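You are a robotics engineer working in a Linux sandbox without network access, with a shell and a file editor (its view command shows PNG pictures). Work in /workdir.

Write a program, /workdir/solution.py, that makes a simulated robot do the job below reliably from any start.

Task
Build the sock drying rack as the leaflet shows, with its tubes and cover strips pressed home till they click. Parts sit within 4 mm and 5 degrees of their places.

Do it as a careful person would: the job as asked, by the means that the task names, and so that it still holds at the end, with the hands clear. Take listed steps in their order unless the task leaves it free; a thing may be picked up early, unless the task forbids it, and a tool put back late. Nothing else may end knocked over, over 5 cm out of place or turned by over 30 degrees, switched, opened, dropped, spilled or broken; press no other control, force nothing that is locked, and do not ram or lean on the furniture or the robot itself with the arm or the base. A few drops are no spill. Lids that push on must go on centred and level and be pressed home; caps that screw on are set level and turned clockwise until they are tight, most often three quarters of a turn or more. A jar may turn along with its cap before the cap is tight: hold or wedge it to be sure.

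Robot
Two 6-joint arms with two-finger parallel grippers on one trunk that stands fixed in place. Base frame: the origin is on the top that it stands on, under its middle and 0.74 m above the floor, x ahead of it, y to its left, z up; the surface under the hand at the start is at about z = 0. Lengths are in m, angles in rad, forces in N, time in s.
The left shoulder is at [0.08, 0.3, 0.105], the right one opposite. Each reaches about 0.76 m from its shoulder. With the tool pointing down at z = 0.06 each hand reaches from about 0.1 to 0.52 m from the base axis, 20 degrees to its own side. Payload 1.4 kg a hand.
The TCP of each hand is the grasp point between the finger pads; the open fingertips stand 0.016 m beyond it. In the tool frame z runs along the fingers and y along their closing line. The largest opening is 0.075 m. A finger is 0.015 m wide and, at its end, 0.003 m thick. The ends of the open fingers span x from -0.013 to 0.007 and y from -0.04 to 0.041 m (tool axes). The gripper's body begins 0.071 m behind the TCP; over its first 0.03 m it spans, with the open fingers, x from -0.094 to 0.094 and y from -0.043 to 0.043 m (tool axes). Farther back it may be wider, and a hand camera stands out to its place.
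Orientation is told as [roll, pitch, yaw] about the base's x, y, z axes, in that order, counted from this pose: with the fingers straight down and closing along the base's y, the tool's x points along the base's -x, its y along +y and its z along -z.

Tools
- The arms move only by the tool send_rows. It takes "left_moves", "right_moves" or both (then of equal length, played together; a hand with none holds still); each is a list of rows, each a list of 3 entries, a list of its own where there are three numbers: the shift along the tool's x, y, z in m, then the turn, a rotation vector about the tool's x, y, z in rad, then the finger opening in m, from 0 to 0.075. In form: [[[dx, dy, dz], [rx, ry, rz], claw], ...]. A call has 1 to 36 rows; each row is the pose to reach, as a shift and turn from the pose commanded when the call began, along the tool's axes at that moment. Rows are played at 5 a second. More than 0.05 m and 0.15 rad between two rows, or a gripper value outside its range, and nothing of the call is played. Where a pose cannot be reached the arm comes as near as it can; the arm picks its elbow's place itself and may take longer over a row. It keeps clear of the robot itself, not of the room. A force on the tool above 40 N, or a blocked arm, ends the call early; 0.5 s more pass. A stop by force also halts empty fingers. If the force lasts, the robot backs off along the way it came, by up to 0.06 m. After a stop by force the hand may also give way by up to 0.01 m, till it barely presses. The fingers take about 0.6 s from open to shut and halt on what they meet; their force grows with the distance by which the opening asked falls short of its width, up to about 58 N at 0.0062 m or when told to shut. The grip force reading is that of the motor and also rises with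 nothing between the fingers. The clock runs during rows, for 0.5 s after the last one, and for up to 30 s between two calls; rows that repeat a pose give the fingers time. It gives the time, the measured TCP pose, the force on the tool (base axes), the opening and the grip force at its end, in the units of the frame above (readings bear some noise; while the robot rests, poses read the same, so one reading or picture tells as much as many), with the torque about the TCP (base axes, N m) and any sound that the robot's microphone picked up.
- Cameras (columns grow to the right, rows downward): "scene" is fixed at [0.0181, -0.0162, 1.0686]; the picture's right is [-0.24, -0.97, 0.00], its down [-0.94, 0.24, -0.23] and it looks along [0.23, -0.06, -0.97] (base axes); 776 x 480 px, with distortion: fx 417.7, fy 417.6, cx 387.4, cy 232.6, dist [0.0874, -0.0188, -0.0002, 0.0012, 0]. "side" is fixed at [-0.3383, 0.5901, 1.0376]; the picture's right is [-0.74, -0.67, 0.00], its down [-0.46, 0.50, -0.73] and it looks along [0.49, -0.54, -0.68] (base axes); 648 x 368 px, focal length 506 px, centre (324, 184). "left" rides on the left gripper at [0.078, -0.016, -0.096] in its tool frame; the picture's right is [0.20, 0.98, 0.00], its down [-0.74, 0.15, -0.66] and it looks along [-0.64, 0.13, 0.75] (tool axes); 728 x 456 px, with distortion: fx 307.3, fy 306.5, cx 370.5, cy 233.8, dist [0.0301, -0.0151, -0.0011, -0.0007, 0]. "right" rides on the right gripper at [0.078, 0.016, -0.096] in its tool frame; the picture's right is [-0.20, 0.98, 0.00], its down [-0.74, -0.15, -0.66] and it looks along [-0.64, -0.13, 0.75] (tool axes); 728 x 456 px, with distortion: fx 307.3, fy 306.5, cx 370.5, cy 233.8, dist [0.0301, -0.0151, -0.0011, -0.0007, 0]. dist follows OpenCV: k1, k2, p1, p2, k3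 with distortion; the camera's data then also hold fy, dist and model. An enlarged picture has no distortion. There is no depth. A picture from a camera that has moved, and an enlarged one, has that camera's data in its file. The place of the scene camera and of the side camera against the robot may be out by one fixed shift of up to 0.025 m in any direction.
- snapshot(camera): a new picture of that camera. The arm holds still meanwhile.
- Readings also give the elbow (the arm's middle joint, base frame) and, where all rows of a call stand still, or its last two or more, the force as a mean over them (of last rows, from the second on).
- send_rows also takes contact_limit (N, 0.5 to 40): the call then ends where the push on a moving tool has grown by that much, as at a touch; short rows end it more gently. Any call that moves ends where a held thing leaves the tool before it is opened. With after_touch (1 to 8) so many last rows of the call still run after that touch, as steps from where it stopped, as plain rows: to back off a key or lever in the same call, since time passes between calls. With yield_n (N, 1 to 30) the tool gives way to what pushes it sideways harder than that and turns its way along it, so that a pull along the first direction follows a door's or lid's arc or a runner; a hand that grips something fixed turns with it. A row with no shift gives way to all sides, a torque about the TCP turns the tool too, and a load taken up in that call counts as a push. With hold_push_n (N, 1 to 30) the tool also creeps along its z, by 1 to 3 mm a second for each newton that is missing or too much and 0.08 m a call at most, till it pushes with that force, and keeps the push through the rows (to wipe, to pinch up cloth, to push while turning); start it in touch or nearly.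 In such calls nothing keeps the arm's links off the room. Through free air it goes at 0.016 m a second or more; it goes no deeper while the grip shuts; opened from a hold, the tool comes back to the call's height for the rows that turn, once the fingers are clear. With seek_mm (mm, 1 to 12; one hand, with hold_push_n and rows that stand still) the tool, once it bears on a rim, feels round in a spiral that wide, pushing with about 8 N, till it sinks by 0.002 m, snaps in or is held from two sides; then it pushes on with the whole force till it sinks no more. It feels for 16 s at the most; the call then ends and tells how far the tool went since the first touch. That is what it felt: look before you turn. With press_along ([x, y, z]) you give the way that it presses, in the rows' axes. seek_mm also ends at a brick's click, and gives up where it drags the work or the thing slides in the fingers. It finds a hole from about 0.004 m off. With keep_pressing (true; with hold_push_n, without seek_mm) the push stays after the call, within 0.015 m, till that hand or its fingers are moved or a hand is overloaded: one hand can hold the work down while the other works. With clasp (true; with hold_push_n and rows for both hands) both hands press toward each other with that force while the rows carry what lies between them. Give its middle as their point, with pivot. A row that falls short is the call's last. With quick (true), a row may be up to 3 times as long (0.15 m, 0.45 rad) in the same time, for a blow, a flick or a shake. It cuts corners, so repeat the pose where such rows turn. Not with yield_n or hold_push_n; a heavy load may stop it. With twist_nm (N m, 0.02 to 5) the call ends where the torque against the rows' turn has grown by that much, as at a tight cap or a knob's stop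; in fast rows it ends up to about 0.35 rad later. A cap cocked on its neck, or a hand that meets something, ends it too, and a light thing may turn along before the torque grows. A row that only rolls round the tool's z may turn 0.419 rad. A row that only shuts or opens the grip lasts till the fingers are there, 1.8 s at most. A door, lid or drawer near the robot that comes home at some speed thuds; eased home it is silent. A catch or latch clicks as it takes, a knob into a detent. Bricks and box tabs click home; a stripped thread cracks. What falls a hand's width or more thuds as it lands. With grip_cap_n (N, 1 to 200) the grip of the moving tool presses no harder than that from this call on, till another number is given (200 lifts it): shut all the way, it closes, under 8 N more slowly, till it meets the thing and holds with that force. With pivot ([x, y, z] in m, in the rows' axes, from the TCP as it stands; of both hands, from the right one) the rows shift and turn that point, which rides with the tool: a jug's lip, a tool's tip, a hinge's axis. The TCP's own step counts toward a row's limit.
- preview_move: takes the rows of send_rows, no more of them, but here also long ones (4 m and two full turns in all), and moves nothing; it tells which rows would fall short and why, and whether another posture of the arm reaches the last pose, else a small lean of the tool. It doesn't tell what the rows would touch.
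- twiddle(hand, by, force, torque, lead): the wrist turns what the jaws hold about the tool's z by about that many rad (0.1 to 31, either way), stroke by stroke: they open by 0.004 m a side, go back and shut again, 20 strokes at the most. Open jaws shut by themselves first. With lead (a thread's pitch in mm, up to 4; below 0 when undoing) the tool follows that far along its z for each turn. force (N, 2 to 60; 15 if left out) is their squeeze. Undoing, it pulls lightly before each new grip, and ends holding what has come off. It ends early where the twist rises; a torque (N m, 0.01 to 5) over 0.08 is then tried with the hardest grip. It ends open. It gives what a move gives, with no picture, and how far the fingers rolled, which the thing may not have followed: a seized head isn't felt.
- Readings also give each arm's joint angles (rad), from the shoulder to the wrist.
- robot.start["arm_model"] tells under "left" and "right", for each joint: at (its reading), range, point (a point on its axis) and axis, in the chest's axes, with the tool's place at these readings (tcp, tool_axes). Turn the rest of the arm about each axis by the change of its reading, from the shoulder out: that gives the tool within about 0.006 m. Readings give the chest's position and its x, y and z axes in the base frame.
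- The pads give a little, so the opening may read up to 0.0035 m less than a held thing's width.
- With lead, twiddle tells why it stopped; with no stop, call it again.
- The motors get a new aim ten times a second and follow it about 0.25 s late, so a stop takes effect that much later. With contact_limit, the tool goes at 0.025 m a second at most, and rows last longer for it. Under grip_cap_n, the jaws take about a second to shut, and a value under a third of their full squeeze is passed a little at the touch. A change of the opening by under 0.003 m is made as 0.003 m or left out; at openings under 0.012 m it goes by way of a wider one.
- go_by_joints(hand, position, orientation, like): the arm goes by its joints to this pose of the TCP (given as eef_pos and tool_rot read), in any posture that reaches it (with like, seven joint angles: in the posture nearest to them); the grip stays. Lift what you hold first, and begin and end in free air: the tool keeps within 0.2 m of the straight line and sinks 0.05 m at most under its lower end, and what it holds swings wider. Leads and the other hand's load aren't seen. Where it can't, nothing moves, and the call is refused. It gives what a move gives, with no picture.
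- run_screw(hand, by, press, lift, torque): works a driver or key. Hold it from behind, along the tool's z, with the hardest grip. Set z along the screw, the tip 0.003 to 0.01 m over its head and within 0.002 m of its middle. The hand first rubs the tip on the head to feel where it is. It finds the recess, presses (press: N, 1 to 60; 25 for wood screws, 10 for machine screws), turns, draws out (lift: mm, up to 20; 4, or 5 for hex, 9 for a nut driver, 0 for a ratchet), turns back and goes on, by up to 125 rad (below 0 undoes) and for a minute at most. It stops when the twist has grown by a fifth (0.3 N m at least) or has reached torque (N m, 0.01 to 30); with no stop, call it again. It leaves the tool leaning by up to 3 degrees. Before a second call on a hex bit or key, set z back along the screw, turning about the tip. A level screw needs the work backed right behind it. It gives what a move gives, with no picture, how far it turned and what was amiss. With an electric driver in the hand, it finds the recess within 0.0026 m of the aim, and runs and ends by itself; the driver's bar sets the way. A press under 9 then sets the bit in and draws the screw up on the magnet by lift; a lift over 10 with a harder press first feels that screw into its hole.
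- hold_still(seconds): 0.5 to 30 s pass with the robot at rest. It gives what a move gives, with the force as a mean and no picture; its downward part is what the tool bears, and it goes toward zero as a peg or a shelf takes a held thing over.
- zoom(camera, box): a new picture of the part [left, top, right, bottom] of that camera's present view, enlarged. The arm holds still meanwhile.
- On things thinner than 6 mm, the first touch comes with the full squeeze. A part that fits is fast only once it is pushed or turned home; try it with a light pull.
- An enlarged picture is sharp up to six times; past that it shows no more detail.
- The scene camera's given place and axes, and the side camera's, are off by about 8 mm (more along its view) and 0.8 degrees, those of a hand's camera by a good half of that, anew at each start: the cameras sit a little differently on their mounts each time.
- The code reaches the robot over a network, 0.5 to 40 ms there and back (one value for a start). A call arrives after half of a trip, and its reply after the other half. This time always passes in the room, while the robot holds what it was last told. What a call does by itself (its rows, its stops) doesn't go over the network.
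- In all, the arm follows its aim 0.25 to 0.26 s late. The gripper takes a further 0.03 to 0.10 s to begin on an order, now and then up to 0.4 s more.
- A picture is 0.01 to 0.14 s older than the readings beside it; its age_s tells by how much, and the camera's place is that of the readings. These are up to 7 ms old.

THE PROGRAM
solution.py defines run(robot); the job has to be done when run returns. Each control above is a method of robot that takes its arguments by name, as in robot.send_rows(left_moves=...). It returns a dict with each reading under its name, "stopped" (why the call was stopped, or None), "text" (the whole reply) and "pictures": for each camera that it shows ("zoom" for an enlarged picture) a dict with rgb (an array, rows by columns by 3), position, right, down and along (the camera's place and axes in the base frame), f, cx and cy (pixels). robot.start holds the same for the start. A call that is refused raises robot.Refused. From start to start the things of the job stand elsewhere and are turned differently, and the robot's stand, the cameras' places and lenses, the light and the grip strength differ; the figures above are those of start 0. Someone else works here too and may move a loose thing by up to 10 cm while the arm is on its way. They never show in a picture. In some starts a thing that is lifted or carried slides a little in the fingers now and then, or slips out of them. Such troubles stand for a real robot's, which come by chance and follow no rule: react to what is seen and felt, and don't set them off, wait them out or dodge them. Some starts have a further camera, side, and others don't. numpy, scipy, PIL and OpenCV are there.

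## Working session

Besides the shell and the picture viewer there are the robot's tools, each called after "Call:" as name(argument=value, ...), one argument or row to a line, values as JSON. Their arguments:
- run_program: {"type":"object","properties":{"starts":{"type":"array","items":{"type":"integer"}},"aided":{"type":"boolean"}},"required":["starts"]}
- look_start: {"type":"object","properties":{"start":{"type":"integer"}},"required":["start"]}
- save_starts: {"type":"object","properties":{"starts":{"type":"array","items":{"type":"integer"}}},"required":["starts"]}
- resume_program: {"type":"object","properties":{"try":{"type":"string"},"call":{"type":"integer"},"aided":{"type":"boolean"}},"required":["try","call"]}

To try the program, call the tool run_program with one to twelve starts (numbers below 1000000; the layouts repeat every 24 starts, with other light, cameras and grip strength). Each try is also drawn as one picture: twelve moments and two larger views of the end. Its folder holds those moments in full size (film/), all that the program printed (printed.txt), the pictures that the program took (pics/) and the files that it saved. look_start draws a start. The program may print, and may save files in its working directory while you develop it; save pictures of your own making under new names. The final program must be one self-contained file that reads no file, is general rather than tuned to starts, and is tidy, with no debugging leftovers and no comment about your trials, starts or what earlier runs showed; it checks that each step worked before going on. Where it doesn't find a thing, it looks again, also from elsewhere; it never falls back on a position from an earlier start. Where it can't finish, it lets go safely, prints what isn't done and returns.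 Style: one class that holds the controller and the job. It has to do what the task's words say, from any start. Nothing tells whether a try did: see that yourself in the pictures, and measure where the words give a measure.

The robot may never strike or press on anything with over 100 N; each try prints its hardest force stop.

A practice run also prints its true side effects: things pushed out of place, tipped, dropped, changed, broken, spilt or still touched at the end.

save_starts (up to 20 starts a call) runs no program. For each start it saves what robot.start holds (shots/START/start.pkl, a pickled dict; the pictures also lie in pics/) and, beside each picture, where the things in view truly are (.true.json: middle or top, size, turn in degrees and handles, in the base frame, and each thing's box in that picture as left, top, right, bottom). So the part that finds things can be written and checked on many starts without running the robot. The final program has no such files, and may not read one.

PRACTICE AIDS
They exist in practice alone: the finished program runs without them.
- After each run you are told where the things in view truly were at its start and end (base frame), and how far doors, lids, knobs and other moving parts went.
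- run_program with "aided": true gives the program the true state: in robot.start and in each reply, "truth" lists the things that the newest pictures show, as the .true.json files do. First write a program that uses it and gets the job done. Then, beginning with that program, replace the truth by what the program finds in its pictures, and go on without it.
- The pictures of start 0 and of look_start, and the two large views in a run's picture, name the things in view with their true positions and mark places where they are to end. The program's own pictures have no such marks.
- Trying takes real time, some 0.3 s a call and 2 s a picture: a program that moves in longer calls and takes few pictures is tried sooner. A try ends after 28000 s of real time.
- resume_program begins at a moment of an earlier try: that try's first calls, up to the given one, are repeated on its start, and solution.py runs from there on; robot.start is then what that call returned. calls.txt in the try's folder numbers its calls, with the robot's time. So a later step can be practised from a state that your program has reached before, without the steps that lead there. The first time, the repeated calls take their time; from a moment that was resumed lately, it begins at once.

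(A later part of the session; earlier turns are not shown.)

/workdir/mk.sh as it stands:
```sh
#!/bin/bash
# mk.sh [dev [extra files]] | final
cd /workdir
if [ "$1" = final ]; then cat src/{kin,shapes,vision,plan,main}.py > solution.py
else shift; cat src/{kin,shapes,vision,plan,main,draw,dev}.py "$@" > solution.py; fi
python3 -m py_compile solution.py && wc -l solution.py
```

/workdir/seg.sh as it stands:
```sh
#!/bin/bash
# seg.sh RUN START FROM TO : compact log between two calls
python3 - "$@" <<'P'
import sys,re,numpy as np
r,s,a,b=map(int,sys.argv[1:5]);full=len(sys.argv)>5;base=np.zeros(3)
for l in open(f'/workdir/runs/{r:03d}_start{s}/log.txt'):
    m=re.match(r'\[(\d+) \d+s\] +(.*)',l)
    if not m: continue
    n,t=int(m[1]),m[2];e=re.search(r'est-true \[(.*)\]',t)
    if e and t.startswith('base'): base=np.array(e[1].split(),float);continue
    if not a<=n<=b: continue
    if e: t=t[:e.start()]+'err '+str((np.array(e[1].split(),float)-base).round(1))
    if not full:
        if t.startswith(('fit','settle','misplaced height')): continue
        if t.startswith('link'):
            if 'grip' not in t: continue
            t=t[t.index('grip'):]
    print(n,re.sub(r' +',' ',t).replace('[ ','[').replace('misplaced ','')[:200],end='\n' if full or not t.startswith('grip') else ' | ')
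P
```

```bash
cd /workdir && sed -n 470,916p src/main.py
```

```text
        screens = [thing for thing in self.things if thing is not arm.load] + [*arm.links.values(), *arm.fingers]
        shown = [np.mean(cast(screens, eye, points)[0] > np.linalg.norm(points - eye, axis=1) - 0.02)
                 for eye in eyes[best]]
        q, watcher.watching = q[best[np.argsort(-merit[best] * np.square(shown))]], False
        while len(q) and not watcher.watching:
            with contextlib.suppress(RuntimeError):
                self.travel(watcher, q[0])
                watcher.watching = True
            q = q[span(watcher.q, q) < span(watcher.q, q[0]) - 0.05]

    def calibrate(self, arm):
        """Learns from the fingers' outlines where the camera sits on the hand, and from the kit the arm's errors."""
        mount, views = arm.camera.local, [arm.camera.view]
        marks = [apply(where(self.base), (x, y, SOCKET_TOP)) for x, y in SOCKETS]
        marks += [apply(where(bar), (x, 0, 0.02)) for bar in self.of_kind("rail", "strip") for x in (-0.07, 0.07)]
        for least, distance in ((5, 0.5), (4, 0.55), (3, 0.6), (3, 0.7)):
            choices = self.viewpoints(arm, SURVEYING, np.array(marks), least, distance)
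            if len(choices) > 25:
                break
        for _ in range(min(10, len(choices))):
            novelty = np.min([span(choices, q) for q, _, _ in arm.sightings] or [-span(choices, choices.mean(0))], 0)
            self.travel(arm, choices[novelty.argmax()])
            choices = np.delete(choices, novelty.argmax(), 0)
            if len(views) < 4:
                views.append(self.snapshot(arm.camera))
                arm.camera.local = mount
                fit_edges(views, arm.fingers, [arm.camera], arm.fingers, 12)
            self.look(arm)
            if len(arm.sightings) == 5:
                break
        self.park(arm)

    # ------------------------------------------------------------ choosing

    def visits(self, arm, part, place, grasps):
        """Costs and turns of the best visits by each grasp, to the part or to a seat for it. Over the table, a held
        part may be let go a little early. After a failure, chance has a say in the choice."""
        pose = shifted(0.005 * UP * bool(arm.load and not place.parent)) @ where(place)
        seated = place is not part or part.parent is self.base
        costs, turns = best_visits(arm, part.kind, pose, grasps, self.obstacles(arm, part), seated)
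        return costs + self.rng.uniform(0, 2 * part.failures, len(costs)), turns

    def efforts(self, part, place):
        """What it costs each arm, by each grasp, to take a part where it is or to put it into a seat."""
        return np.array([self.visits(arm, part, place, HANDLING[part.kind].grasps)[0] for arm in self.arms])

    def best_turn(self, arm, part, place, grasp):
        cost, turn = self.visits(arm, part, place, grasp[None])
        if np.isinf(cost[0]):
            raise RuntimeError("the place is out of reach")
        return turn[0]

    def free_seats(self, kind):
        return [seat for seat in self.seats[kind] if not any(part.seat is seat for part in self.kit)]

    def bare_spots(self, part):
        """Some places on the bare table where a part can be laid down; what rolls is not, unless it has fallen."""
        if part.kind in ("tube", "rod") and not part.astray:
            return []
        poses = shifted(self.rng.uniform((0.12, -0.6, 0), (0.48, 0.6, 0), (4000, 3)))
        lying = self.rng.choice(LAYING[part.kind][:None if part.astray else 1], len(poses))
        poses = poses @ turned(2, self.rng.uniform(0, np.pi, len(poses))) @ lying
        beads = load_beads(part.kind, inv(poses))
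        obstacles = obstacles_of([self.body] + [thing for thing in self.things if thing is not part])
        free = distance_to(obstacles, beads[..., :3], beads[..., 3]) > 0.03
        on_top = np.all((beads[..., :2] > self.table[0]) & (beads[..., :2] < self.table[1]), axis=(1, 2))
        poses = poses[free & on_top & is_bare(self.overview, beads).all(1)]
        return [make_thing("seat", pose) for pose in poses[:60]]

    def choose(self, kind):
        """The next part of a kind to move: with which arm, by which grasp, and where to.
        If no grasp suits both its place and its seat, it is first laid down somewhere handier."""
        how, seats = HANDLING[kind], self.free_seats(kind)
        parts = [part for part in self.of_kind(kind) if not part.seat]
        take = np.array([self.efforts(part, part) for part in parts]) + how.awkward
        give = np.array([self.efforts(parts[0], seat) for seat in seats])
        direct = np.minimum((take[:, None] + give).min((2, 3)), 1e3)
        cramped = ramp(np.array([remoteness(where(seat)[:2, 3]) for seat in seats]), 0.25, 0.05)
        urgency = direct + 10 * cramped  # what will hem an arm in comes last
        urgency -= 100 * np.array([[part.astray or part.parent is self.base] for part in parts])
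        i, j = min(zip(*linear_sum_assignment(direct)), key=lambda pair: urgency[pair])
        options = [(take[i] + give[j], seats[j])]
        for spot in self.bare_spots(parts[i])[:12 + 6 * parts[i].failures] if direct[i, j] > 2 * DETOUR else ():
            via = self.efforts(parts[i], spot)
            options.append((take[i] + via + (via + give[j] + how.awkward).min(initial=100) + DETOUR, spot))
        costs, seat = min(options, key=lambda option: option[0].min())
        side, grasp = np.unravel_index(costs.argmin(), costs.shape)
        return self.arms[side], parts[i], how.grasps[grasp], seat

    def destination(self, arm):
        """Where a part goes that is still held after a mishap: the oftener it failed, the sooner back down."""
        part = arm.load
        seats, spares = self.free_seats(part.kind), [part.origin] + self.bare_spots(part)
        costs = [self.visits(arm, part, seat, self.grasp_of(arm)[None])[0][0]
                 + (seat in spares) * 20 * (1.7 - arm.failures) for seat in seats + spares]
        return (seats + spares)[np.argmin(costs)]

    def offering(self, giver, grasps):
        """The posture in which a held part leaves the other hand the most of these grasps."""
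        q = self.rng.uniform(*WATCHING, (30000, 6))
        poses = true_frames(giver.hand, giver.errors, q)[:, 6] @ inv(self.grasp_of(giver))
        near = np.flatnonzero(np.linalg.norm(poses[:, :3, 3] - MEETING, axis=1) < 0.12)
        near = near[self.space_for(giver)(q[near]) > 0.05]
        room = headroom(joint_angles(inv(shifted(ARM_FOOT[self.other(giver).hand])) @ poses[near, None] @ grasps))
        return q[near[np.argmax((room > 0.3).sum(1))]]

    # ------------------------------------------------------------ handling parts

    def grasp_of(self, arm):
        return inv(where(arm.load)) @ where(arm.tool)

    def grips(self, arm, part):
        sideways = abs(where(part)[:3, 2] @ where(arm.tool)[:3, 1]) > 0.7
        return -0.004 < arm.gap - HANDLING[part.kind].widths[int(sideways)] < 0.003

    def take_hold(self, arm, part, grasp):
        """Notes that the part rides on the grip, a frame at the TCP whose x runs along the part."""
        x, _, z = np.ptp(HANDLING[part.kind].ends, axis=0) @ grasp[:3, :3]
        arm.load, arm.failures = part, 0
        arm.held_at = arm.grip.local = turned(1, np.arctan2(-z, x))
        put(part, where(arm.tool) @ inv(grasp), arm.grip, None)

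    def set_down(self, part, seat):
        """Notes that the part rests in a place."""
        put(part, where(seat), seat.parent and lineage(seat)[-1], play_of(part, 2, 1) + spread((0, 0, 2), (0, 1, 0)))
        part.seat = seat if seat in self.seats.get(part.kind, ()) else None

    def opening_for(self, arm, part, T):
        """The opening that leaves the fingers at T most room between a part, perhaps askew, and its neighbours."""
        q, obstacles = posture(arm, T)[None], obstacles_of([self.body] + self.things)
        gaps = HANDLING[part.kind].opening + np.arange(0, 0.029, 0.004)
        room = np.concatenate([distance_to(obstacles, *arm_beads(arm, q, gap)) for gap in gaps])
        return gaps[np.argmax(np.minimum(room, 0.008) - 0.1 * gaps)]

    def seize(self, arm, part, turn, grasp):
        """Moves in, shuts the fingers on a part and tells whether they hold it."""
        self.glide(arm, where(part) @ turn @ grasp, within=0.002)
        miss = twist(inv(where(part) @ turn @ grasp) @ where(arm.tool))
        self.play(arm, [arm.q] * 3, 0)
        if self.grips(arm, part):
            self.take_hold(arm, part, grasp @ untwist(miss * (1, 0, 1, 0, 1, 0)))
        return arm.load is part

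    def doubt(self, part, reason):
        """Breaks off where a part cannot be had, so that it is looked for anew."""
        self.in_vain.append(core_of(part).mean(0))
        self.lose(part)
        raise RuntimeError(reason)

    def pick(self, arm, part, grasp):
        if part.astray and np.isinf(self.efforts(part, part).min()):
            self.doubt(part, f"no hand can get at the {part.kind}")
        if part.kind == "strip" and part.parent:
            grasp = shifted(0.003 * UP) @ grasp  # or the fingertips would pinch the rail under it too
        turn = self.best_turn(arm, part, part, grasp)
        arm.opening = self.opening_for(arm, part, where(part) @ turn @ grasp)
        ready = easy_posture(arm, stations(part.kind, where(part) @ turn @ grasp)[0])
        self.travel(arm, ready)
        self.settle(arm, ready)
        holders = [holder for holder in self.of_kind("holder") if holder is part.parent]
        loose, expected = [part] + holders, where(part)
        for thing in loose:
            thing.play = play_of(thing, 2, 1) + thing.astray * spread(2, 1)
        fit = self.look(arm, loose, loose, None if part.parent or part.kind == "tube" else part)
        if self.gone(fit, [part]) or np.abs(misplacement(part, expected)).max() > 0.01:
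            raise RuntimeError(f"the {part.kind} is no longer where it was")
        part.origin = make_thing("seat", part.local, part.parent)
        if not self.seize(arm, part, turn, grasp):
            self.doubt(part, f"the fingers missed the {part.kind}")
        self.lift(arm, [holder for holder in holders if support(fit, [holder])[0] > LEAST_SHARE])

    def lift(self, arm, holders):
        """Lifts the gripped part clear. If its holder leaves its place, the part is lowered again to feel
        whether it still sticks in it, and is then let go."""
        _, T, _, above = stations(arm.load.kind, where(arm.tool))
        arm.lifted = easy_posture(arm, above)
        self.glide(arm, above)
        for holder in holders:
            share, count = support(self.look(arm, [holder], [holder]), [holder])
            if count > 20 and share < 0.4:
                holder.failures += 1
                self.glide(arm, T, 0.006)
                if (where(arm.tool) - T)[2, 3] < 0.012:
                    self.release(arm, arm.load.origin)
                    raise RuntimeError("the tube sticks in its holder")
                self.glide(arm, above)

    def turn_over(self, giver):
        """Passes the held strip to the other hand, which takes it by its other face; returns that arm."""
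        taker, part, (grasps, awkward) = self.other(giver), giver.load, FLAT_GRASPS
        behind = FACE_DOWN[:, None] @ grasps
        turns, choices = np.nonzero(np.abs(behind[..., 0, 3] - self.grasp_of(giver)[0, 3]) > 0.075)
        self.travel(giver, self.offering(giver, behind[turns, choices]))
        self.look(giver, (), [part], giver.grip)
        taker.opening, T = 0.055, where(part) @ behind[turns, choices]
        ready, there = posture(taker, T @ shifted(-0.05 * UP)), posture(taker, T)
        room = np.minimum(headroom(ready), headroom(there))
        able = (room > 0.1) & (self.space_for(taker)(np.nan_to_num(ready)) > 0.02)
        if not able.any():
            raise RuntimeError("the other hand cannot reach the strip")
        best = np.where(able, awkward[choices] + 5 * ramp(room, 0.35, 0.1), np.inf).argmin()
        self.travel(taker, ready[best])
        self.settle(taker, ready[best])
        part.play = spread(3, 1.5)
        if self.gone(self.look(taker, [part], [part]), [part]):
            raise RuntimeError("the strip does not show between the hands")
        if self.seize(taker, part, FACE_DOWN[turns[best]], grasps[choices[best]]):
            giver.load, taker.lifted = None, ready[best]
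            part.balks = part.failures = 0
        opener = self.other(taker) if taker.load else taker
        self.play(opener, [opener.q] * 3, 0.055)
        self.glide(taker, T[best] @ shifted(-0.05 * UP))
        if giver.load:
            raise RuntimeError("the other hand missed the strip")
        self.park(giver)
        return taker

    def look_at_work(self, arm, seat, sliding=None):
        """Looks at the part in work together with its seat and what bears that."""
        bearers = lineage(seat)[1:]
        around = self.group_of(bearers[-1]) if bearers else []
        for thing in bearers:
            thing.local = thing.seat.local if thing.seat else levelled(thing.local)
            thing.play = play_of(thing, 0.3, 0.2) if thing.parent else play_of(thing, 1.5, 0.7)
        loose = bearers + [self.part] * (arm.load is None and not self.part.clicks)
        fit = self.look(arm, loose, around + [self.part], sliding)
        if self.gone(fit, around) or self.gone(fit, [self.part]):
            raise RuntimeError(f"the {self.part.kind} or its seat is not where it should be")

    def line_up(self, arm, seat, turn):
        """Brings the held part to hover exactly over its seat."""
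        part = arm.load
        self.look_at_work(arm, seat, arm.grip)
        for attempt in range(6):
            hover = shifted((HANDLING[part.kind].depth + HOVER) * UP) @ where(seat) @ turn
            self.settle(arm, easy_posture(arm, hover @ self.grasp_of(arm), inv(self.grasp_of(arm))[:3, 3]))
            self.look_at_work(arm, seat, arm.grip)
            off = np.linalg.norm(misplacement(part, where(seat) @ turn)[:, :2], axis=1).max()
            if off < (0.0008 if part.kind == "strip" else 0.0012) + 0.0001 * attempt or not seat.parent:
                break

    def press(self, arm, T, point, force):
        q = posture(arm, T)
        slant = SLANTS[press_costs(arm, q[None]).argmin()]
        aim = np.clip(q + press_offset(arm, q, point, force, slant), Q_LOW, Q_HIGH)
        return self.play(arm, paced(arm.command, aim, 0.008) + [aim] * 2)

    def press_home(self, arm, part, T, point):
        """Presses ever harder till the part clicks, then eases off."""
        for force in PRESSES:
            if not part.clicks and (arm.load is None or self.grips(arm, part)):
                with contextlib.suppress(RuntimeError):
                    self.press(arm, T, point, force)
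        self.play(arm, paced(arm.command, posture(arm, T), 0.015))

    def insert(self, arm, seat, turn):
        """Lowers the lined-up part, with a wiggle if it catches on a rim, and tells whether it went in."""
        part, depth = arm.load, HANDLING[arm.load.kind].depth
        T = where(seat) @ turn @ self.grasp_of(arm)
        rest = max(depth - 0.01, 0)
        entered = shifted(rest * UP) @ T

        def height():
            return misplacement(part, where(seat) @ turn)[:, 2].max()

        self.glide(arm, entered, 0.006)
        if height() > rest + 0.004:
            self.shake(arm, posture(arm, shifted(((where(arm.tool) - T)[2, 3] - 0.003) * UP) @ T), 1.5)
            self.press(arm, entered, entered[:3, 3], 6)
            if height() > rest + 0.006:
                return False
        self.glide(arm, T, 0.006)
        self.press(arm, T, T[:3, 3], 6)
        if not part.clicks:
            self.look_at_work(arm, seat)
        aside = np.abs(misplacement(part, where(seat) @ turn).mean(0)[:2]).max()
        return part.clicks or not seat.parent or (height() < max(depth - 0.0075, 0.0045) and aside < 0.005)

    def draw_out(self, arm, seat, turn):
        """Lifts a part that seems to have missed its seat. If the rack comes along, it is set back down instead."""
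        rack, T, depth = self.group_of(self.base), where(arm.tool), HANDLING[arm.load.kind].depth
        engaged = seat.parent is self.base and misplacement(arm.load, where(seat) @ turn)[:, 2].min() < depth - 0.005
        self.glide(arm, shifted((depth + 0.01) * UP) @ T)
        stuck = engaged and self.gone(self.look(arm, [self.base], rack), rack)
        if stuck:
            self.glide(arm, T, 0.006)
        return not stuck

    def release(self, arm, seat):
        """Lets go of the held part in a seat and takes the hand away."""
        part = arm.load
        self.play(arm, paced(arm.command, arm.q, 0.015))
        self.play(arm, [arm.q] * 2, HANDLING[part.kind].opening)
        self.set_down(part, seat)
        arm.load = None
        self.glide(arm, stations(part.kind, where(arm.tool))[0])

    def place(self, arm, seat):
        part = arm.load
        turn = self.best_turn(arm, part, seat, self.grasp_of(arm))
        self.travel(arm, easy_posture(arm, stations(part.kind, where(seat) @ turn @ self.grasp_of(arm))[3]))
        self.post_watcher(arm, seat)
        for _ in range(3):
            self.line_up(arm, seat, turn)
            if self.insert(arm, seat, turn) or not self.draw_out(arm, seat, turn):
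                break
        else:
            raise RuntimeError(f"the {part.kind} does not go in")
        if seat in self.seats["tube"]:
            self.press_home(arm, part, where(seat) @ turn @ self.grasp_of(arm), where(seat)[:3, 3])
        self.release(arm, seat)
        if part.kind == "strip" and where(seat)[2, 2] < 0.9:  # it tips over
            self.lose(part)
        elif not part.clicks:
            self.look_at_work(arm, seat)
        if seat in self.seats["rail"]:
            cover = self.seats["strip"][self.seats["rail"].index(seat)]
            put(cover, where(part) @ shifted(RAIL_TOP * UP), part, None)

    def press_with_fingertips(self, part):
        """Presses on a seated part, at one spot after the other, till it clicks."""
        how = HANDLING["spot"]
        for spot in PRESS_SPOTS[part.kind]:
            point = apply(where(part), spot)
            visits = [best_visits(arm, "spot", shifted(point), how.grasps, self.obstacles(arm, part), True)
                      for arm in self.arms]
            costs = np.array([cost + how.awkward for cost, _ in visits])
            if part.clicks or np.isinf(costs.min()):
                continue
            costs += self.rng.uniform(0, part.failures, costs.shape)
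            side, grasp = np.unravel_index(costs.argmin(), costs.shape)
            arm, touch = self.arms[side], visits[side][1][grasp] @ how.grasps[grasp]
            self.park(self.other(arm))
            arm.opening = 0
            self.travel(arm, easy_posture(arm, stations("spot", shifted(point) @ touch)[3]))
            self.look_at_work(arm, part.seat)
            point = apply(where(part), spot)
            _, T, hover, above = stations("spot", shifted(point) @ touch)
            self.settle(arm, posture(arm, hover), 3)
            self.glide(arm, T, 0.006)
            self.press_home(arm, part, T, point)
            self.glide(arm, above)
        if not part.clicks:
            part.balks += 1
            if upside_down(part):
                part.seat = None
            raise RuntimeError(f"the {part.kind} does not click")

    # ------------------------------------------------------------ the whole job

    def recover(self, arm):
        """After a mishap: finds out whether the hand still holds its part, and takes it out of the work."""
        part, arm.in_step = arm.load, False
        arm.failures += 1
        if part and part.clicks:
            self.release(arm, self.seat)
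        elif part:
            self.hear(self.robot.hold_still(seconds=1))
            if not self.grips(arm, part):
                arm.load = None
                self.lose(part)
        if self.space_for(arm)(arm.q[None])[0] < 0.03:
            self.play(arm, [arm.q] * 2, None if arm.load else min(arm.gap + 0.015, max(arm.opening, 0.042)))
            self.rise(arm, where(arm.tool)[2, 3] + 0.05)
        if arm.load and arm.failures > 3:
            self.put_back(arm)

    def unfinished(self):
        """The parts that are not home yet, in the leaflet's order."""
        return [part for kind in self.seats for part in self.kit
                if part.kind == kind and not (part.seat and (part.clicks or kind not in PRESS_SPOTS))]

    def advance(self):
        """Takes the next step."""
        kind = self.unfinished()[0].kind
        waiting = [part for part in self.unfinished() if part.kind == kind and part.seat]
        loaded = [arm for arm in self.arms if arm.load]
        if loaded:
            arm = self.turn_over(loaded[0]) if upside_down(self.part) else loaded[0]
            self.seat = self.destination(arm)
            self.place(arm, self.seat)
        elif waiting:
            self.part = waiting[0]
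            self.press_with_fingertips(self.part)
        else:
            arm, self.part, grasp, self.seat = self.choose(kind)
            self.pick(arm, self.part, grasp)
            if not upside_down(self.part):
                self.place(arm, self.seat)

    def prepare(self):
        """Finds the kit and calibrates the arms on it."""
        for arm in self.arms:
            self.rise(arm, 0.3)
        self.survey()
        if self.base in self.missing():
            self.search(self.base)
            self.survey()
        for arm in self.arms:
            self.calibrate(arm)
        self.body.local = shifted(np.mean([arm.errors[12:15] for arm in self.arms], 0))
        corners = extent([self.body] + self.of_kind("base", "rail", "strip", *FIXTURES))[:, :2]
        self.outset, self.table = self.snapshot(self.scene), (corners.min(0), corners.max(0))

    def assemble(self):
        for _ in range(MOST_STEPS):
            try:
                if not self.outset:
                    self.prepare()
                self.inspect()
                if not self.unfinished():
                    return
                self.advance()
            except self.troubles as trouble:
                print(trouble)
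                self.part.failures += 1
                for arm in self.arms:
                    with contextlib.suppress(*self.troubles):
                        self.recover(arm)
                if self.part.failures >= MOST_FAILURES:
                    return

    def put_back(self, arm):
        """Sets the held part down where it was taken from, or on the bare table."""
        for seat in [arm.load.origin] + self.bare_spots(arm.load):
            with contextlib.suppress(*self.troubles):
                if arm.load:
                    grasp = self.grasp_of(arm)
                    T = where(seat) @ self.best_turn(arm, arm.load, seat, grasp) @ grasp
                    self.travel(arm, easy_posture(arm, stations(arm.load.kind, T)[3]))
                    self.settle(arm, posture(arm, stations(arm.load.kind, T)[2]), 3)
                    self.glide(arm, T, 0.006)
                    self.release(arm, seat)

    def build(self):
        self.assemble()
        for arm in self.arms:
            if arm.load:
                self.put_back(arm)
        with contextlib.suppress(*self.troubles):
            self.park_both()
        if self.unfinished():
            print("Not done:", ", ".join(part.kind for part in self.unfinished()))


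def run(robot):
    RackBuilder(robot).build()
```

```bash
cd /workdir && ./seg.sh 58 23 780 792 full | cut -c1-260; ls runs/058_start23; grep -n -E "^ *78[5-9]" runs/058_start23/calls.txt | cut -c1-600
```

```text
783 fit 173 left: base 0.95/44 holder 0.94/53 rail 0.83/76 rod 0.96/295 strip 0.95/203 tube 0.86/63 | scene: base 0.94/127 holder 0.74/113 rail 0.87/163 rod 0.96/283 strip 0.98/275 tube 0.96/139
783 link [-0.4 -0.1 -1.2 -2.7 0.9 -3.4] rail [-0.1 -0.2 -0.1 -0.8 0. 0.1] base [-0.1 0.1 -0. -0.2 -0. -0.3] strip [-0. 0.2 0.1 2.9 0.3 2.3]
783 rail true [341. 129. 174.] tilt 0 err [-1.1 0.1 -0.6]
783 strip true [341. 129. 194.] tilt 180 err [-1.7 0.2 -0.2]
784 settle [0.3 -0.4 0.6 -2.8 -2. -1.4]
785 glide [-1.6 0.2 3.6 -2.9 -5.5 -2.7] F [3.1, -0.6, 5.1] gap 0.0
786 press 14 [-1.9 -0.5 2. -2.7 -2. -3.5] F [-0.19, 0.06, 13.09]
787 STOPPED stopped in row 8 (left hand): the force on the tool passed its limit at 73 N (the readings are from after the stop); the commanded pose is now the measured one
787 TEXT send_rows ['stopped in row 8 (left hand): the force on the tool passed its limit at 73 N (the readings are from after the stop); the commanded pose is now the measured one']
789 press 28 [-3.1 0.7 -4.7 12.5 21.4 0.4] F [0.06, -1.34, 28.12]
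790 press 34 [-3.1 1.2 -5.2 15.7 24.1 -1.2] F [-0.67, -0.21, 33.22]
792 glide [0.9 -0.2 -0.9 2.1 -3.2 -1.4] F [-4.5, 2.3, -4.9] gap 0.0
calls.txt
film
film.png
fits
joints.txt
lk
log.txt
pics
printed.txt
rp
solution.py
st
785:785 1595.2 s send_rows
786:786 1598.5 s send_rows
787:787 1600.7 s send_rows
788:788 1601.5 s go_by_joints
789:789 1607.0 s send_rows
```

```bash
cd /workdir && grep -E "^ *(78[4-9]|79[0-2]) " runs/058_start23/joints.txt | cut -c1-400; head -2 runs/058_start23/joints.txt | cut -c1-300; ls runs/058_start23/rp | head -3; grep -n -A22 "def press_offset" src/plan.py; grep -n -A16 "def press_costs" src/plan.py; grep -n "SLANTS\|PRESSES\|STIFF\|FRICTION =" src/*.py; grep -h -i "hardest" runs/05[6-8]*/printed.txt | sort | uniq -c | head; grep -l "passed its limit" runs/0[3-5]*/log.txt
```

```text
784 left press_with_fingertips/settle/shake - -0.4952 0.1535 1.1385 1.4436 0.0803 0.1046 -0.4987 0.0873 1.3341 1.3291 0.0958 0.1211 0.0 0.004 0.005 0.001 0.001 0.0 -0.4983 0.091 1.3376 1.329 0.0989 0.1222
785 left advance/press_with_fingertips/glide - -0.4983 0.091 1.3376 1.329 0.0989 0.1222 -0.5004 0.0491 1.4362 1.2489 0.0845 0.1155 0.0003 0.0038 0.0041 0.0003 0.0023 0.0007 -0.5003 0.0641 1.414 1.2762 0.0973 0.1221
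786 left press_with_fingertips/press_home/press - -0.5003 0.0641 1.414 1.2762 0.0973 0.1221 -0.4994 0.1269 1.4729 1.3592 0.0876 0.1206 0.0003 0.0038 0.0041 0.0003 0.0023 0.0007 -0.5021 0.0651 1.4191 1.2733 0.0983 0.1206
789 left press_with_fingertips/press_home/press - -0.5024 0.0588 1.4229 1.2648 0.11 0.1161 -0.4994 0.1906 1.5336 1.4498 0.0829 0.1216 0.0 0.0 0.0 0.0 0.0 0.0 -0.5021 0.0775 1.427 1.2807 0.0945 0.1181
790 left press_with_fingertips/press_home/press - -0.5021 0.0775 1.427 1.2807 0.0945 0.1181 -0.4995 0.2162 1.5579 1.4885 0.08 0.1217 0.0 0.0 0.0 0.0 0.0 0.0 -0.5015 0.0796 1.426 1.2836 0.0939 0.1207
791 left advance/press_with_fingertips/press_home - -0.5015 0.0796 1.426 1.2836 0.0939 0.1207 -0.4989 0.071 1.4203 1.2692 0.0968 0.1209 0.0 0.0 0.0 0.0 0.0 0.0 -0.5004 0.059 1.4235 1.264 0.1078 0.118
792 left advance/press_with_fingertips/glide - -0.5004 0.059 1.4235 1.264 0.1078 0.118 -0.4948 0.1618 1.1412 1.4759 0.0771 0.1316 0.0 0.0 0.0 0.0 0.0 0.0 -0.4992 0.1436 1.1659 1.4496 0.0942 0.1233
1 left prepare/rise/glide - -0.01 0.4354 1.319 1.3849 0.021 -0.019 -0.01 0.1285 0.9898 1.4584 0.0209 -0.019 0.0 0.0 0.0 0.0 0.0 0.0 -0.0095 0.1113 1.0054 1.4373 0.0262 -0.0163
2 right prepare/rise/glide - 0.0111 0.0743 1.7477 1.3211 -0.023 0.0191 0.0111 -0.217 1.2735 1.4742 -0.023 0.0191 0.0 0.0 0.0 0.0 0.0 0.0 0.0076 -0.199 1.2852 1.4877 -0.0284 0.0182
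10.pkl
1001.pkl
1002.pkl
221:def press_offset(arm, q, point, force, slant=0.0):
222-    """By how much the motors' aim has to lead the posture q for the tool to press down at a point.
223-    With a slant, that share of the force goes outward, away from the arm's foot."""
224-    outward = turned(2, q[..., 0])[..., :3, 0]
225-    push = force * (slant * outward - UP)[..., None, :]
226-    return joint_torques(true_frames(arm.hand, arm.errors, q), point, push) * (1 / STIFFNESS + ERROR_MEAN[6:12])
227-
228-
229-def press_costs(arm, q):
230-    """For each slant: how hard it is to press from the postures q; inf where the robot would not take such an aim."""
231-    tips, costs = true_frames(arm.hand, arm.errors, q)[:, 6, :3, 3], []
232-    for slant in SLANTS:
233-        aim = q + press_offset(arm, q, tips, PRESSES[-2], slant)
234-        taken = (headroom(aim) > 0) & (outreach(aim) > 0.7 * LEAST_OUTREACH) & (guard_clearance(arm, aim) > 0.008)
235-        costs.append(np.where(taken, (np.abs(aim - q)[:, 3:].max(1) / 0.35) ** 2 + 15 * slant, np.inf))
236-    return np.array(costs)
237-
238-
239-def visit_costs(arm, kind, poses, grasps, obstacles, seated):
240-    """How hard it is to take or seat a part at poses, given in rows with one for each grasp; inf if impossible."""
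241-    T = (poses @ grasps).reshape(-1, 4, 4)
242-    costs = np.full(len(T), np.inf)
243-    able = np.flatnonzero(headroom(joint_angles(inv(shifted(ARM_FOOT[arm.hand])) @ T)) > -0.1)
229:def press_costs(arm, q):
230-    """For each slant: how hard it is to press from the postures q; inf where the robot would not take such an aim."""
231-    tips, costs = true_frames(arm.hand, arm.errors, q)[:, 6, :3, 3], []
232-    for slant in SLANTS:
233-        aim = q + press_offset(arm, q, tips, PRESSES[-2], slant)
234-        taken = (headroom(aim) > 0) & (outreach(aim) > 0.7 * LEAST_OUTREACH) & (guard_clearance(arm, aim) > 0.008)
235-        costs.append(np.where(taken, (np.abs(aim - q)[:, 3:].max(1) / 0.35) ** 2 + 15 * slant, np.inf))
236-    return np.array(costs)
237-
238-
239-def visit_costs(arm, kind, poses, grasps, obstacles, seated):
240-    """How hard it is to take or seat a part at poses, given in rows with one for each grasp; inf if impossible."""
241-    T = (poses @ grasps).reshape(-1, 4, 4)
242-    costs = np.full(len(T), np.inf)
243-    able = np.flatnonzero(headroom(joint_angles(inv(shifted(ARM_FOOT[arm.hand])) @ T)) > -0.1)
244-    away, at, hover, above = stations(kind, T[able])
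245-    q = np.array([easy_posture(arm, away), posture(arm, at), posture(arm, hover), easy_posture(arm, above)])
src/kin.py:98:FRICTION = np.array([0.008, 0.018, 0.02, 0.02, 0.02, 0.015])  # rad by which a joint stops short
src/kin.py:100:STIFFNESS = np.array([80.0, 80.0, 80.0, 10.0, 10.0, 10.0])  # N m per rad
src/main.py:713:        slant = SLANTS[press_costs(arm, q[None]).argmin()]
src/main.py:719:        for force in PRESSES:
src/plan.py:83:SLANTS = (0, 0.07, 0.14, 0.21, 0.28)
src/plan.py:84:PRESSES = (14, 22, 28, 34)  # N, tried in turn till a part clicks
src/plan.py:226:    return joint_torques(true_frames(arm.hand, arm.errors, q), point, push) * (1 / STIFFNESS + ERROR_MEAN[6:12])
src/plan.py:232:    for slant in SLANTS:
src/plan.py:233:        aim = q + press_offset(arm, q, tips, PRESSES[-2], slant)
runs/047_start10/log.txt
runs/048_start5/log.txt
runs/058_start23/log.txt
```

```bash
cd /workdir && cat lib.py | head -60; cat src/dev.py | head -110
```

```text
import os;os.environ['OPENBLAS_NUM_THREADS']='1'
import pickle,sys,time,json,os
PARTS=[f for f in ('kin','shapes','vision','plan','main') if os.path.exists(f'/workdir/src/{f}.py')]
for _f in PARTS: exec(compile(open(f'/workdir/src/{_f}.py').read(),f'/workdir/src/{_f}.py','exec'))
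exec(open('/workdir/src/draw.py').read())
def load(s): return pickle.load(open(f'/workdir/shots/{s}/start.pkl','rb'))
def state(run,s,call=None):
    d=f'/workdir/runs/{run:03d}_start{s}/st';calls=sorted(int(f[:-4]) for f in os.listdir(d))
    c=max(k for k in calls if call is None or k<=call);b=RackBuilder.__new__(RackBuilder);vars(b).update(pickle.load(open(f'{d}/{c}.pkl','rb')));b.call=c;return b
SERIALS=itertools.count(5000)
def lk(run,s,call):
    d=f'/workdir/runs/{run:03d}_start{s}';b=RackBuilder.__new__(RackBuilder);vars(b).update(pickle.load(open(f'{d}/lk/{call}.pkl','rb')))
    pic=dict(zip(sorted(int(f[:-4]) for f in os.listdir(d+'/rp')),sorted((f for f in os.listdir(d+'/pics') if f.endswith('png') and not f.startswith('000')),key=lambda f:int(f.split('_')[0]))))
    class R:
        n=call;Refused=KeyError;truth=[]
        def shot(r,name):
            r.n+=1;_,k,p,t=pickle.load(open(f'{d}/rp/{r.n}.pkl','rb'));r.truth=r.truth+(t or [])
            return dict(text='',pictures={name:dict(p,rgb=cv2.imread(f'{d}/pics/{pic[r.n]}')[...,::-1])})
        def snapshot(r,camera): return r.shot(camera)
        def zoom(r,camera,box): return r.shot('zoom')
    for t in b.kit: t.shape=SHAPES[t.kind]
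    b.robot=R();return b
def looks(run,s): return sorted(int(f[:-4]) for f in os.listdir(f'/workdir/runs/{run:03d}_start{s}/lk'))
def pics(run,s):
    d=f'/workdir/runs/{run:03d}_start{s}';out={}
    for n,f in zip(sorted(int(f[:-4]) for f in os.listdir(d+'/rp')),sorted((f for f in os.listdir(d+'/pics') if f.endswith('png') and not f.startswith('000')),key=lambda f:int(f.split('_')[0]))):
        k,a,p,t=pickle.load(open(f'{d}/rp/{n}.pkl','rb'));out[n]=SimpleNamespace(call=k,camera=a['camera'],p=p,truth=t,file=f'{d}/pics/{f}')
    return out
def pic(x): return dict(x.p,rgb=cv2.imread(x.file)[...,::-1])
def around(run,s,call):
    P=pics(run,s);S=[n for n,x in P.items() if x.call=='snapshot' and x.camera=='scene'];return P[max(n for n in S if n<call)],P[min(n for n in S if n>call)]

# ======== dev only
import sys,pickle,time,traceback,os
np.set_printoptions(precision=1,suppress=True,linewidth=170)
DEV=SimpleNamespace(times={},truth=[],n=0,b=None,t=0,calls=0,t0=time.time(),out=open('log.txt','w',buffering=1))
def say(*a): print(f'[{DEV.calls} {DEV.t:.0f}s]',*a,file=DEV.out)
NAMES={'rack base':('base',.017),'notched rail':('rail',.0235),'cover strip':('strip',.005),'drying rod':('rod',0),'upright tube':('tube',.08),'tube holder':('holder',.016)}
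def mid(t): return apply(where(t),[0,0,dict(NAMES.values()).get(t.kind,0)])
def versus(t):
    c=[x for x in DEV.truth if NAMES.get(x['name'],'?')[0]==t.kind]
    if not c: return f'{t.kind}@{mid(t)*1000}'
    x=min(c,key=lambda x:np.linalg.norm(x['centre']-mid(t)))
    return f"{t.kind} true {np.array(x['centre'])*1000} tilt {x['tilt']} est-true {(mid(t)-x['centre'])*1000}"
class Spy:
    def __init__(s,r): s.r=r;s.start=r.start;s.Refused=r.Refused
    def __getattr__(s,n):
        def f(**k):
            t=time.time();r=getattr(s.r,n)(**k);e=DEV.times.setdefault(n+k.get('camera',''),[0,0]);e[0]+=1;e[1]+=time.time()-t;DEV.calls+=1;DEV.t=r.get('time',DEV.t)
            if r.get('truth') and r.get('pictures'):
                DEV.truth=r['truth']+([x for x in DEV.truth if all(x['name']!=y['name'] or np.abs(np.subtract(x['centre'],y['centre'])).max()>.003 for y in r['truth'])] if n=='zoom' else [])
            if r.get('pictures'): os.makedirs('rp',exist_ok=True);pickle.dump((n,k,[{a:b for a,b in p.items() if a!='rgb'} for p in r['pictures'].values()][0],r.get('truth')),open(f'rp/{DEV.calls}.pkl','wb'))
            extra=[l for l in r['text'].split('\n') if l and not l.startswith(('time','left_','right_','chest','taken','left joints allow','right joints allow','stops so far'))]
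            if r.get('stopped'): say('STOPPED',r['stopped'])
            if extra and n not in('zoom',): say('TEXT',n,extra)
            return r
        return f
_fit=fit_edges
def fit_edges(views,things,free,occ,rounds=9):
    before=[t.local for t in free];F=_fit(views,things,free,occ,rounds);DEV.n+=1
    os.makedirs('fits',exist_ok=True);tile([draw(F,v) for v in views],min(2,len(views)),f'fits/{DEV.n:03d}.jpg')
    sup={}
    for g in F.groups: sup.setdefault((g.view.camera,),None) if 0 else None
    kinds=sorted({t.kind for t in things})
    say(f'  fit {DEV.n}',' | '.join(c.kind+': '+' '.join('%s %.2f/%d'%(k,*s) for k in kinds for s in[support(F,[t for t in things if t.kind==k],c)] if s[1]) for c in {id(v.camera):v.camera for v in views}.values()))
    if len(free)<5: say('     ',*[f'{t.kind} {twist(inv(b)@t.local)*1000}' for t,b in zip(free,before)])
    return F
def wrap(name,after=None,before=None):
    f=getattr(RackBuilder,name)
    def g(self,*a,**k):
        if before: before(self,*a,**k)
        r=f(self,*a,**k)
        if after: after(self,r,*a,**k)
        return r
    setattr(RackBuilder,name,g)
def dpose(A,B): return np.r_[B[:3,3]-A[:3,3],twist(B@inv(A))[3:]]*1000
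wrap('survey',lambda s,r:[say(versus(t)) for DEV.truth in[s.robot.start.get('truth',[])] for t in s.things] if not s.arms[0].sightings else 0)
wrap('calibrate',lambda s,r,a:say('errors',a.hand,len(a.sightings),a.errors*1000))
wrap('settle',lambda s,r,a,q,*k,**kw:say('settle',dpose(link_frames(q)[6],link_frames(a.q)[6])))
DEV.trail=[]
DEV.joints=open('joints.txt','w',buffering=1)
def played(s,r,a,*k,**kw):
    DEV.trail.append(where(a.tool)[:3,3]);names=[f.name for f in traceback.extract_stack() if f.name not in('g','played')][-3:]
    print(DEV.calls,a.hand,'/'.join(names),a.load.kind if a.load else '-',*np.r_[DEV.q0,a.command-a.sag,a.sag+np.zeros(6),a.q].round(4).tolist(),file=DEV.joints)
wrap('play',played,lambda s,a,*k,**kw:setattr(DEV,'q0',a.q))
wrap('draw_out',lambda s,r,*a:r or say('!! STUCK'))
wrap('glide',lambda s,r,a,T,*k,**kw:say('glide',dpose(T,where(a.tool)),'F',r[a.hand+'_ft_force'],'gap',a.gap,*(['trail',*[(p-T[:3,3])@T[:3,:3]*1000 for p in DEV.trail]] if kw else [])),lambda *a,**k:DEV.trail.clear())
wrap('press',lambda s,r,a,T,p,f:say('press',f,dpose(T,where(a.tool)),'F',r.get(a.hand+'_mean force')))
_hits=agreement
def agreement(F,t):
    r=_hits(F,t);say('  hits',r);return r
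wrap('look',lambda s,r,a,loose=(),*k,**kw:[say('   ',versus(t)) for t in [*loose,a.load] if t and t.shape])
_mis=misplacement
def misplacement(p,T):
    r=_mis(p,T);f=sys._getframe(1).f_code.co_name
    if f!='inspect' or abs(r).max()>.0015: say('misplaced',f,p.kind,r.ravel()*1000)
    return r
_align=align
def align(v,t,m,*a,**k):
    b=m.local;r=_align(v,t,m,*a,**k);d=twist(inv(b)@m.local)*1000
    if r: say('  ALIGN',m.kind,t[0].kind,d)
    return r
wrap('insert',lambda s,r,*a:say('inserted' if r else '!! MISS'))
wrap('post_watcher',lambda s,r,a,t:say('watcher',s.other(a).watching,where(s.other(a).camera)[:3,3]*1000,s.other(a).q))
wrap('pick',before=lambda s,a,p,g:say('==== PICK',a.hand,p.kind,mid(p)*1000,'grasp',g[:3,3]*1000,np.degrees(np.arctan2(g[0,2],-g[2,2])).round()))
wrap('place',lambda s,r,a,t:say('==== PLACED' if s.part.seat else '==== LAID',s.part.kind,apply(inv(where(t)),mid(s.part))*1000),lambda s,a,t:say('==== PLACE',s.part.kind,t.local[:3,3]*1000,where(t)[:3,3]*1000))
wrap('best_turn',lambda s,r,a,p,T,g:say('turn',np.degrees(Rotation.from_matrix(r[:3,:3]).as_euler('xyz')),'q',(posture(a,where(T)@r@g)*100).round(),'guard',guard_clearance(a,posture(a,where(T)@r@g)[None])*1000))
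wrap('opening_for',lambda s,r,a,p,T:r>HANDLING[p.kind].opening+.001 and say('!! wide',round(r*1000)))
wrap('put_back',before=lambda s,a:say('!! PUTBACK'))
wrap('lose',before=lambda s,t:say('!! LOSE',t.kind,mid(t)*1000))
wrap('try_out',lambda s,r,t,*a:say('  try',t.kind,round(r[0],2),mid(t)*1000))
wrap('locate',lambda s,r,t,c:say('locate',t.kind,bool(r),versus(t)))
def keep(s,r):
    for t in s.of_kind(s.part.kind): t.seat and say('   ',versus(t))
    dump(s,f'st/{DEV.calls}.pkl')
wrap('inspect',keep)
wrap('recover',before=lambda s,a:a is s.arms[0] and say('!! TROUBLE',traceback.format_exc().strip().split('\n')[-1],'IN',[f.name for f in traceback.extract_tb(sys.exc_info()[2]) if f.name!='g']))
wrap('press_with_fingertips',before=lambda s,t:say('==== PRESS'))
def dump(s,name,extra=None):
    cams=[s.scene]+[a.camera for a in s.arms]+[SimpleNamespace(view=v) for v in(s.outset,s.overview) if v];rgb=[c.view.rgb for c in cams]
    for c in cams: c.view.rgb=None
    os.makedirs(name.split('/')[0],exist_ok=True);pickle.dump({**{k:v for k,v in vars(s).items() if k not in('robot','troubles')},'extra':extra},open(name,'wb'))
    for c,x in zip(cams,rgb): c.view.rgb=x
wrap('look',before=lambda s,a,loose=(),subject=None,sliding=None:dump(s,f'lk/{DEV.calls}.pkl',(a,loose,subject,sliding)))
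_run=run;RESUME=None
def run(robot):
    try:
        if RESUME:
            b=RackBuilder.__new__(RackBuilder);vars(b).update(pickle.loads(RESUME));b.robot=Spy(robot);b.troubles=RuntimeError,ValueError,robot.Refused
            for a in b.arms: a.sag=0;a.in_step=False
            b.outset=b.overview=b.snapshot(b.scene);b.assemble()
        else: _run(Spy(robot))
    except Exception: say(traceback.format_exc());print(traceback.format_exc()[-600:])
    print('real',round(time.time()-DEV.t0),'cpu',round(time.process_time()),{k:(a,round(b)) for k,(a,b) in DEV.times.items()})
wrap('turn_over',lambda s,r,a:say('!! TURNED to',r.hand,'gap',r.gap,'grasp',s.grasp_of(r)[:3,3]*1000),lambda s,a:say('!! TURN',a.hand))
```

```bash
cd /workdir && grep -h "passed its limit" runs/047_start10/log.txt runs/048_start5/log.txt | grep STOPPED | cut -c1-160; ./mk.sh final && cp solution.py old/final_059.py && awk 'length>120' solution.py | wc -l && grep -n -E "open\(|pickle|truth|os\.|print\(" solution.py; python3 -m pyflakes solution.py 2>&1 | head; head -30 solution.py
```

```text
[237 300s] STOPPED stopped in row 2 (right hand): the force on the tool passed its limit at 40 N (the readings are from after the stop); the commanded pose is n
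[440 480s] STOPPED stopped in row 2 (right hand): the force on the tool passed its limit at 40 N (the readings are from after the stop); the commanded pose is n
[340 616s] STOPPED stopped in row 4 (right hand): the force on the tool passed its limit at 40 N (the readings are from after the stop); the commanded pose is n
[342 619s] STOPPED stopped in row 10 (right hand): the force on the tool passed its limit at 44 N (the readings are from after the stop); the commanded pose is 
2065 solution.py
0
2033:                print(trouble)
2061:            print("Not done:", ", ".join(part.kind for part in self.unfinished()))
python3.13: No module named pyflakes
"""Builds the sock drying rack: four tubes, two rails, six rods and two cover strips, in that order.

All poses are found by fitting edge models of the parts to the pictures. The same fits
calibrate the cameras and the arms, whose readings alone are too coarse for the push fits.
"""

import contextlib
import itertools
import re
from types import SimpleNamespace

import cv2
import numpy as np
from scipy.optimize import least_squares, linear_sum_assignment
from scipy.spatial import ConvexHull
from scipy.spatial.transform import Rotation

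# ---------------------------------------------------------------- poses

EX, EY, UP = np.eye(3)
TOOL_DOWN = np.diag([-1.0, 1.0, -1.0, 1.0])


def unit(v):
    v = np.asarray(v, float)
    return v / np.maximum(np.linalg.norm(v, axis=-1, keepdims=True), 1e-12)


def shifted(offset):
    offset = np.asarray(offset, float)
```

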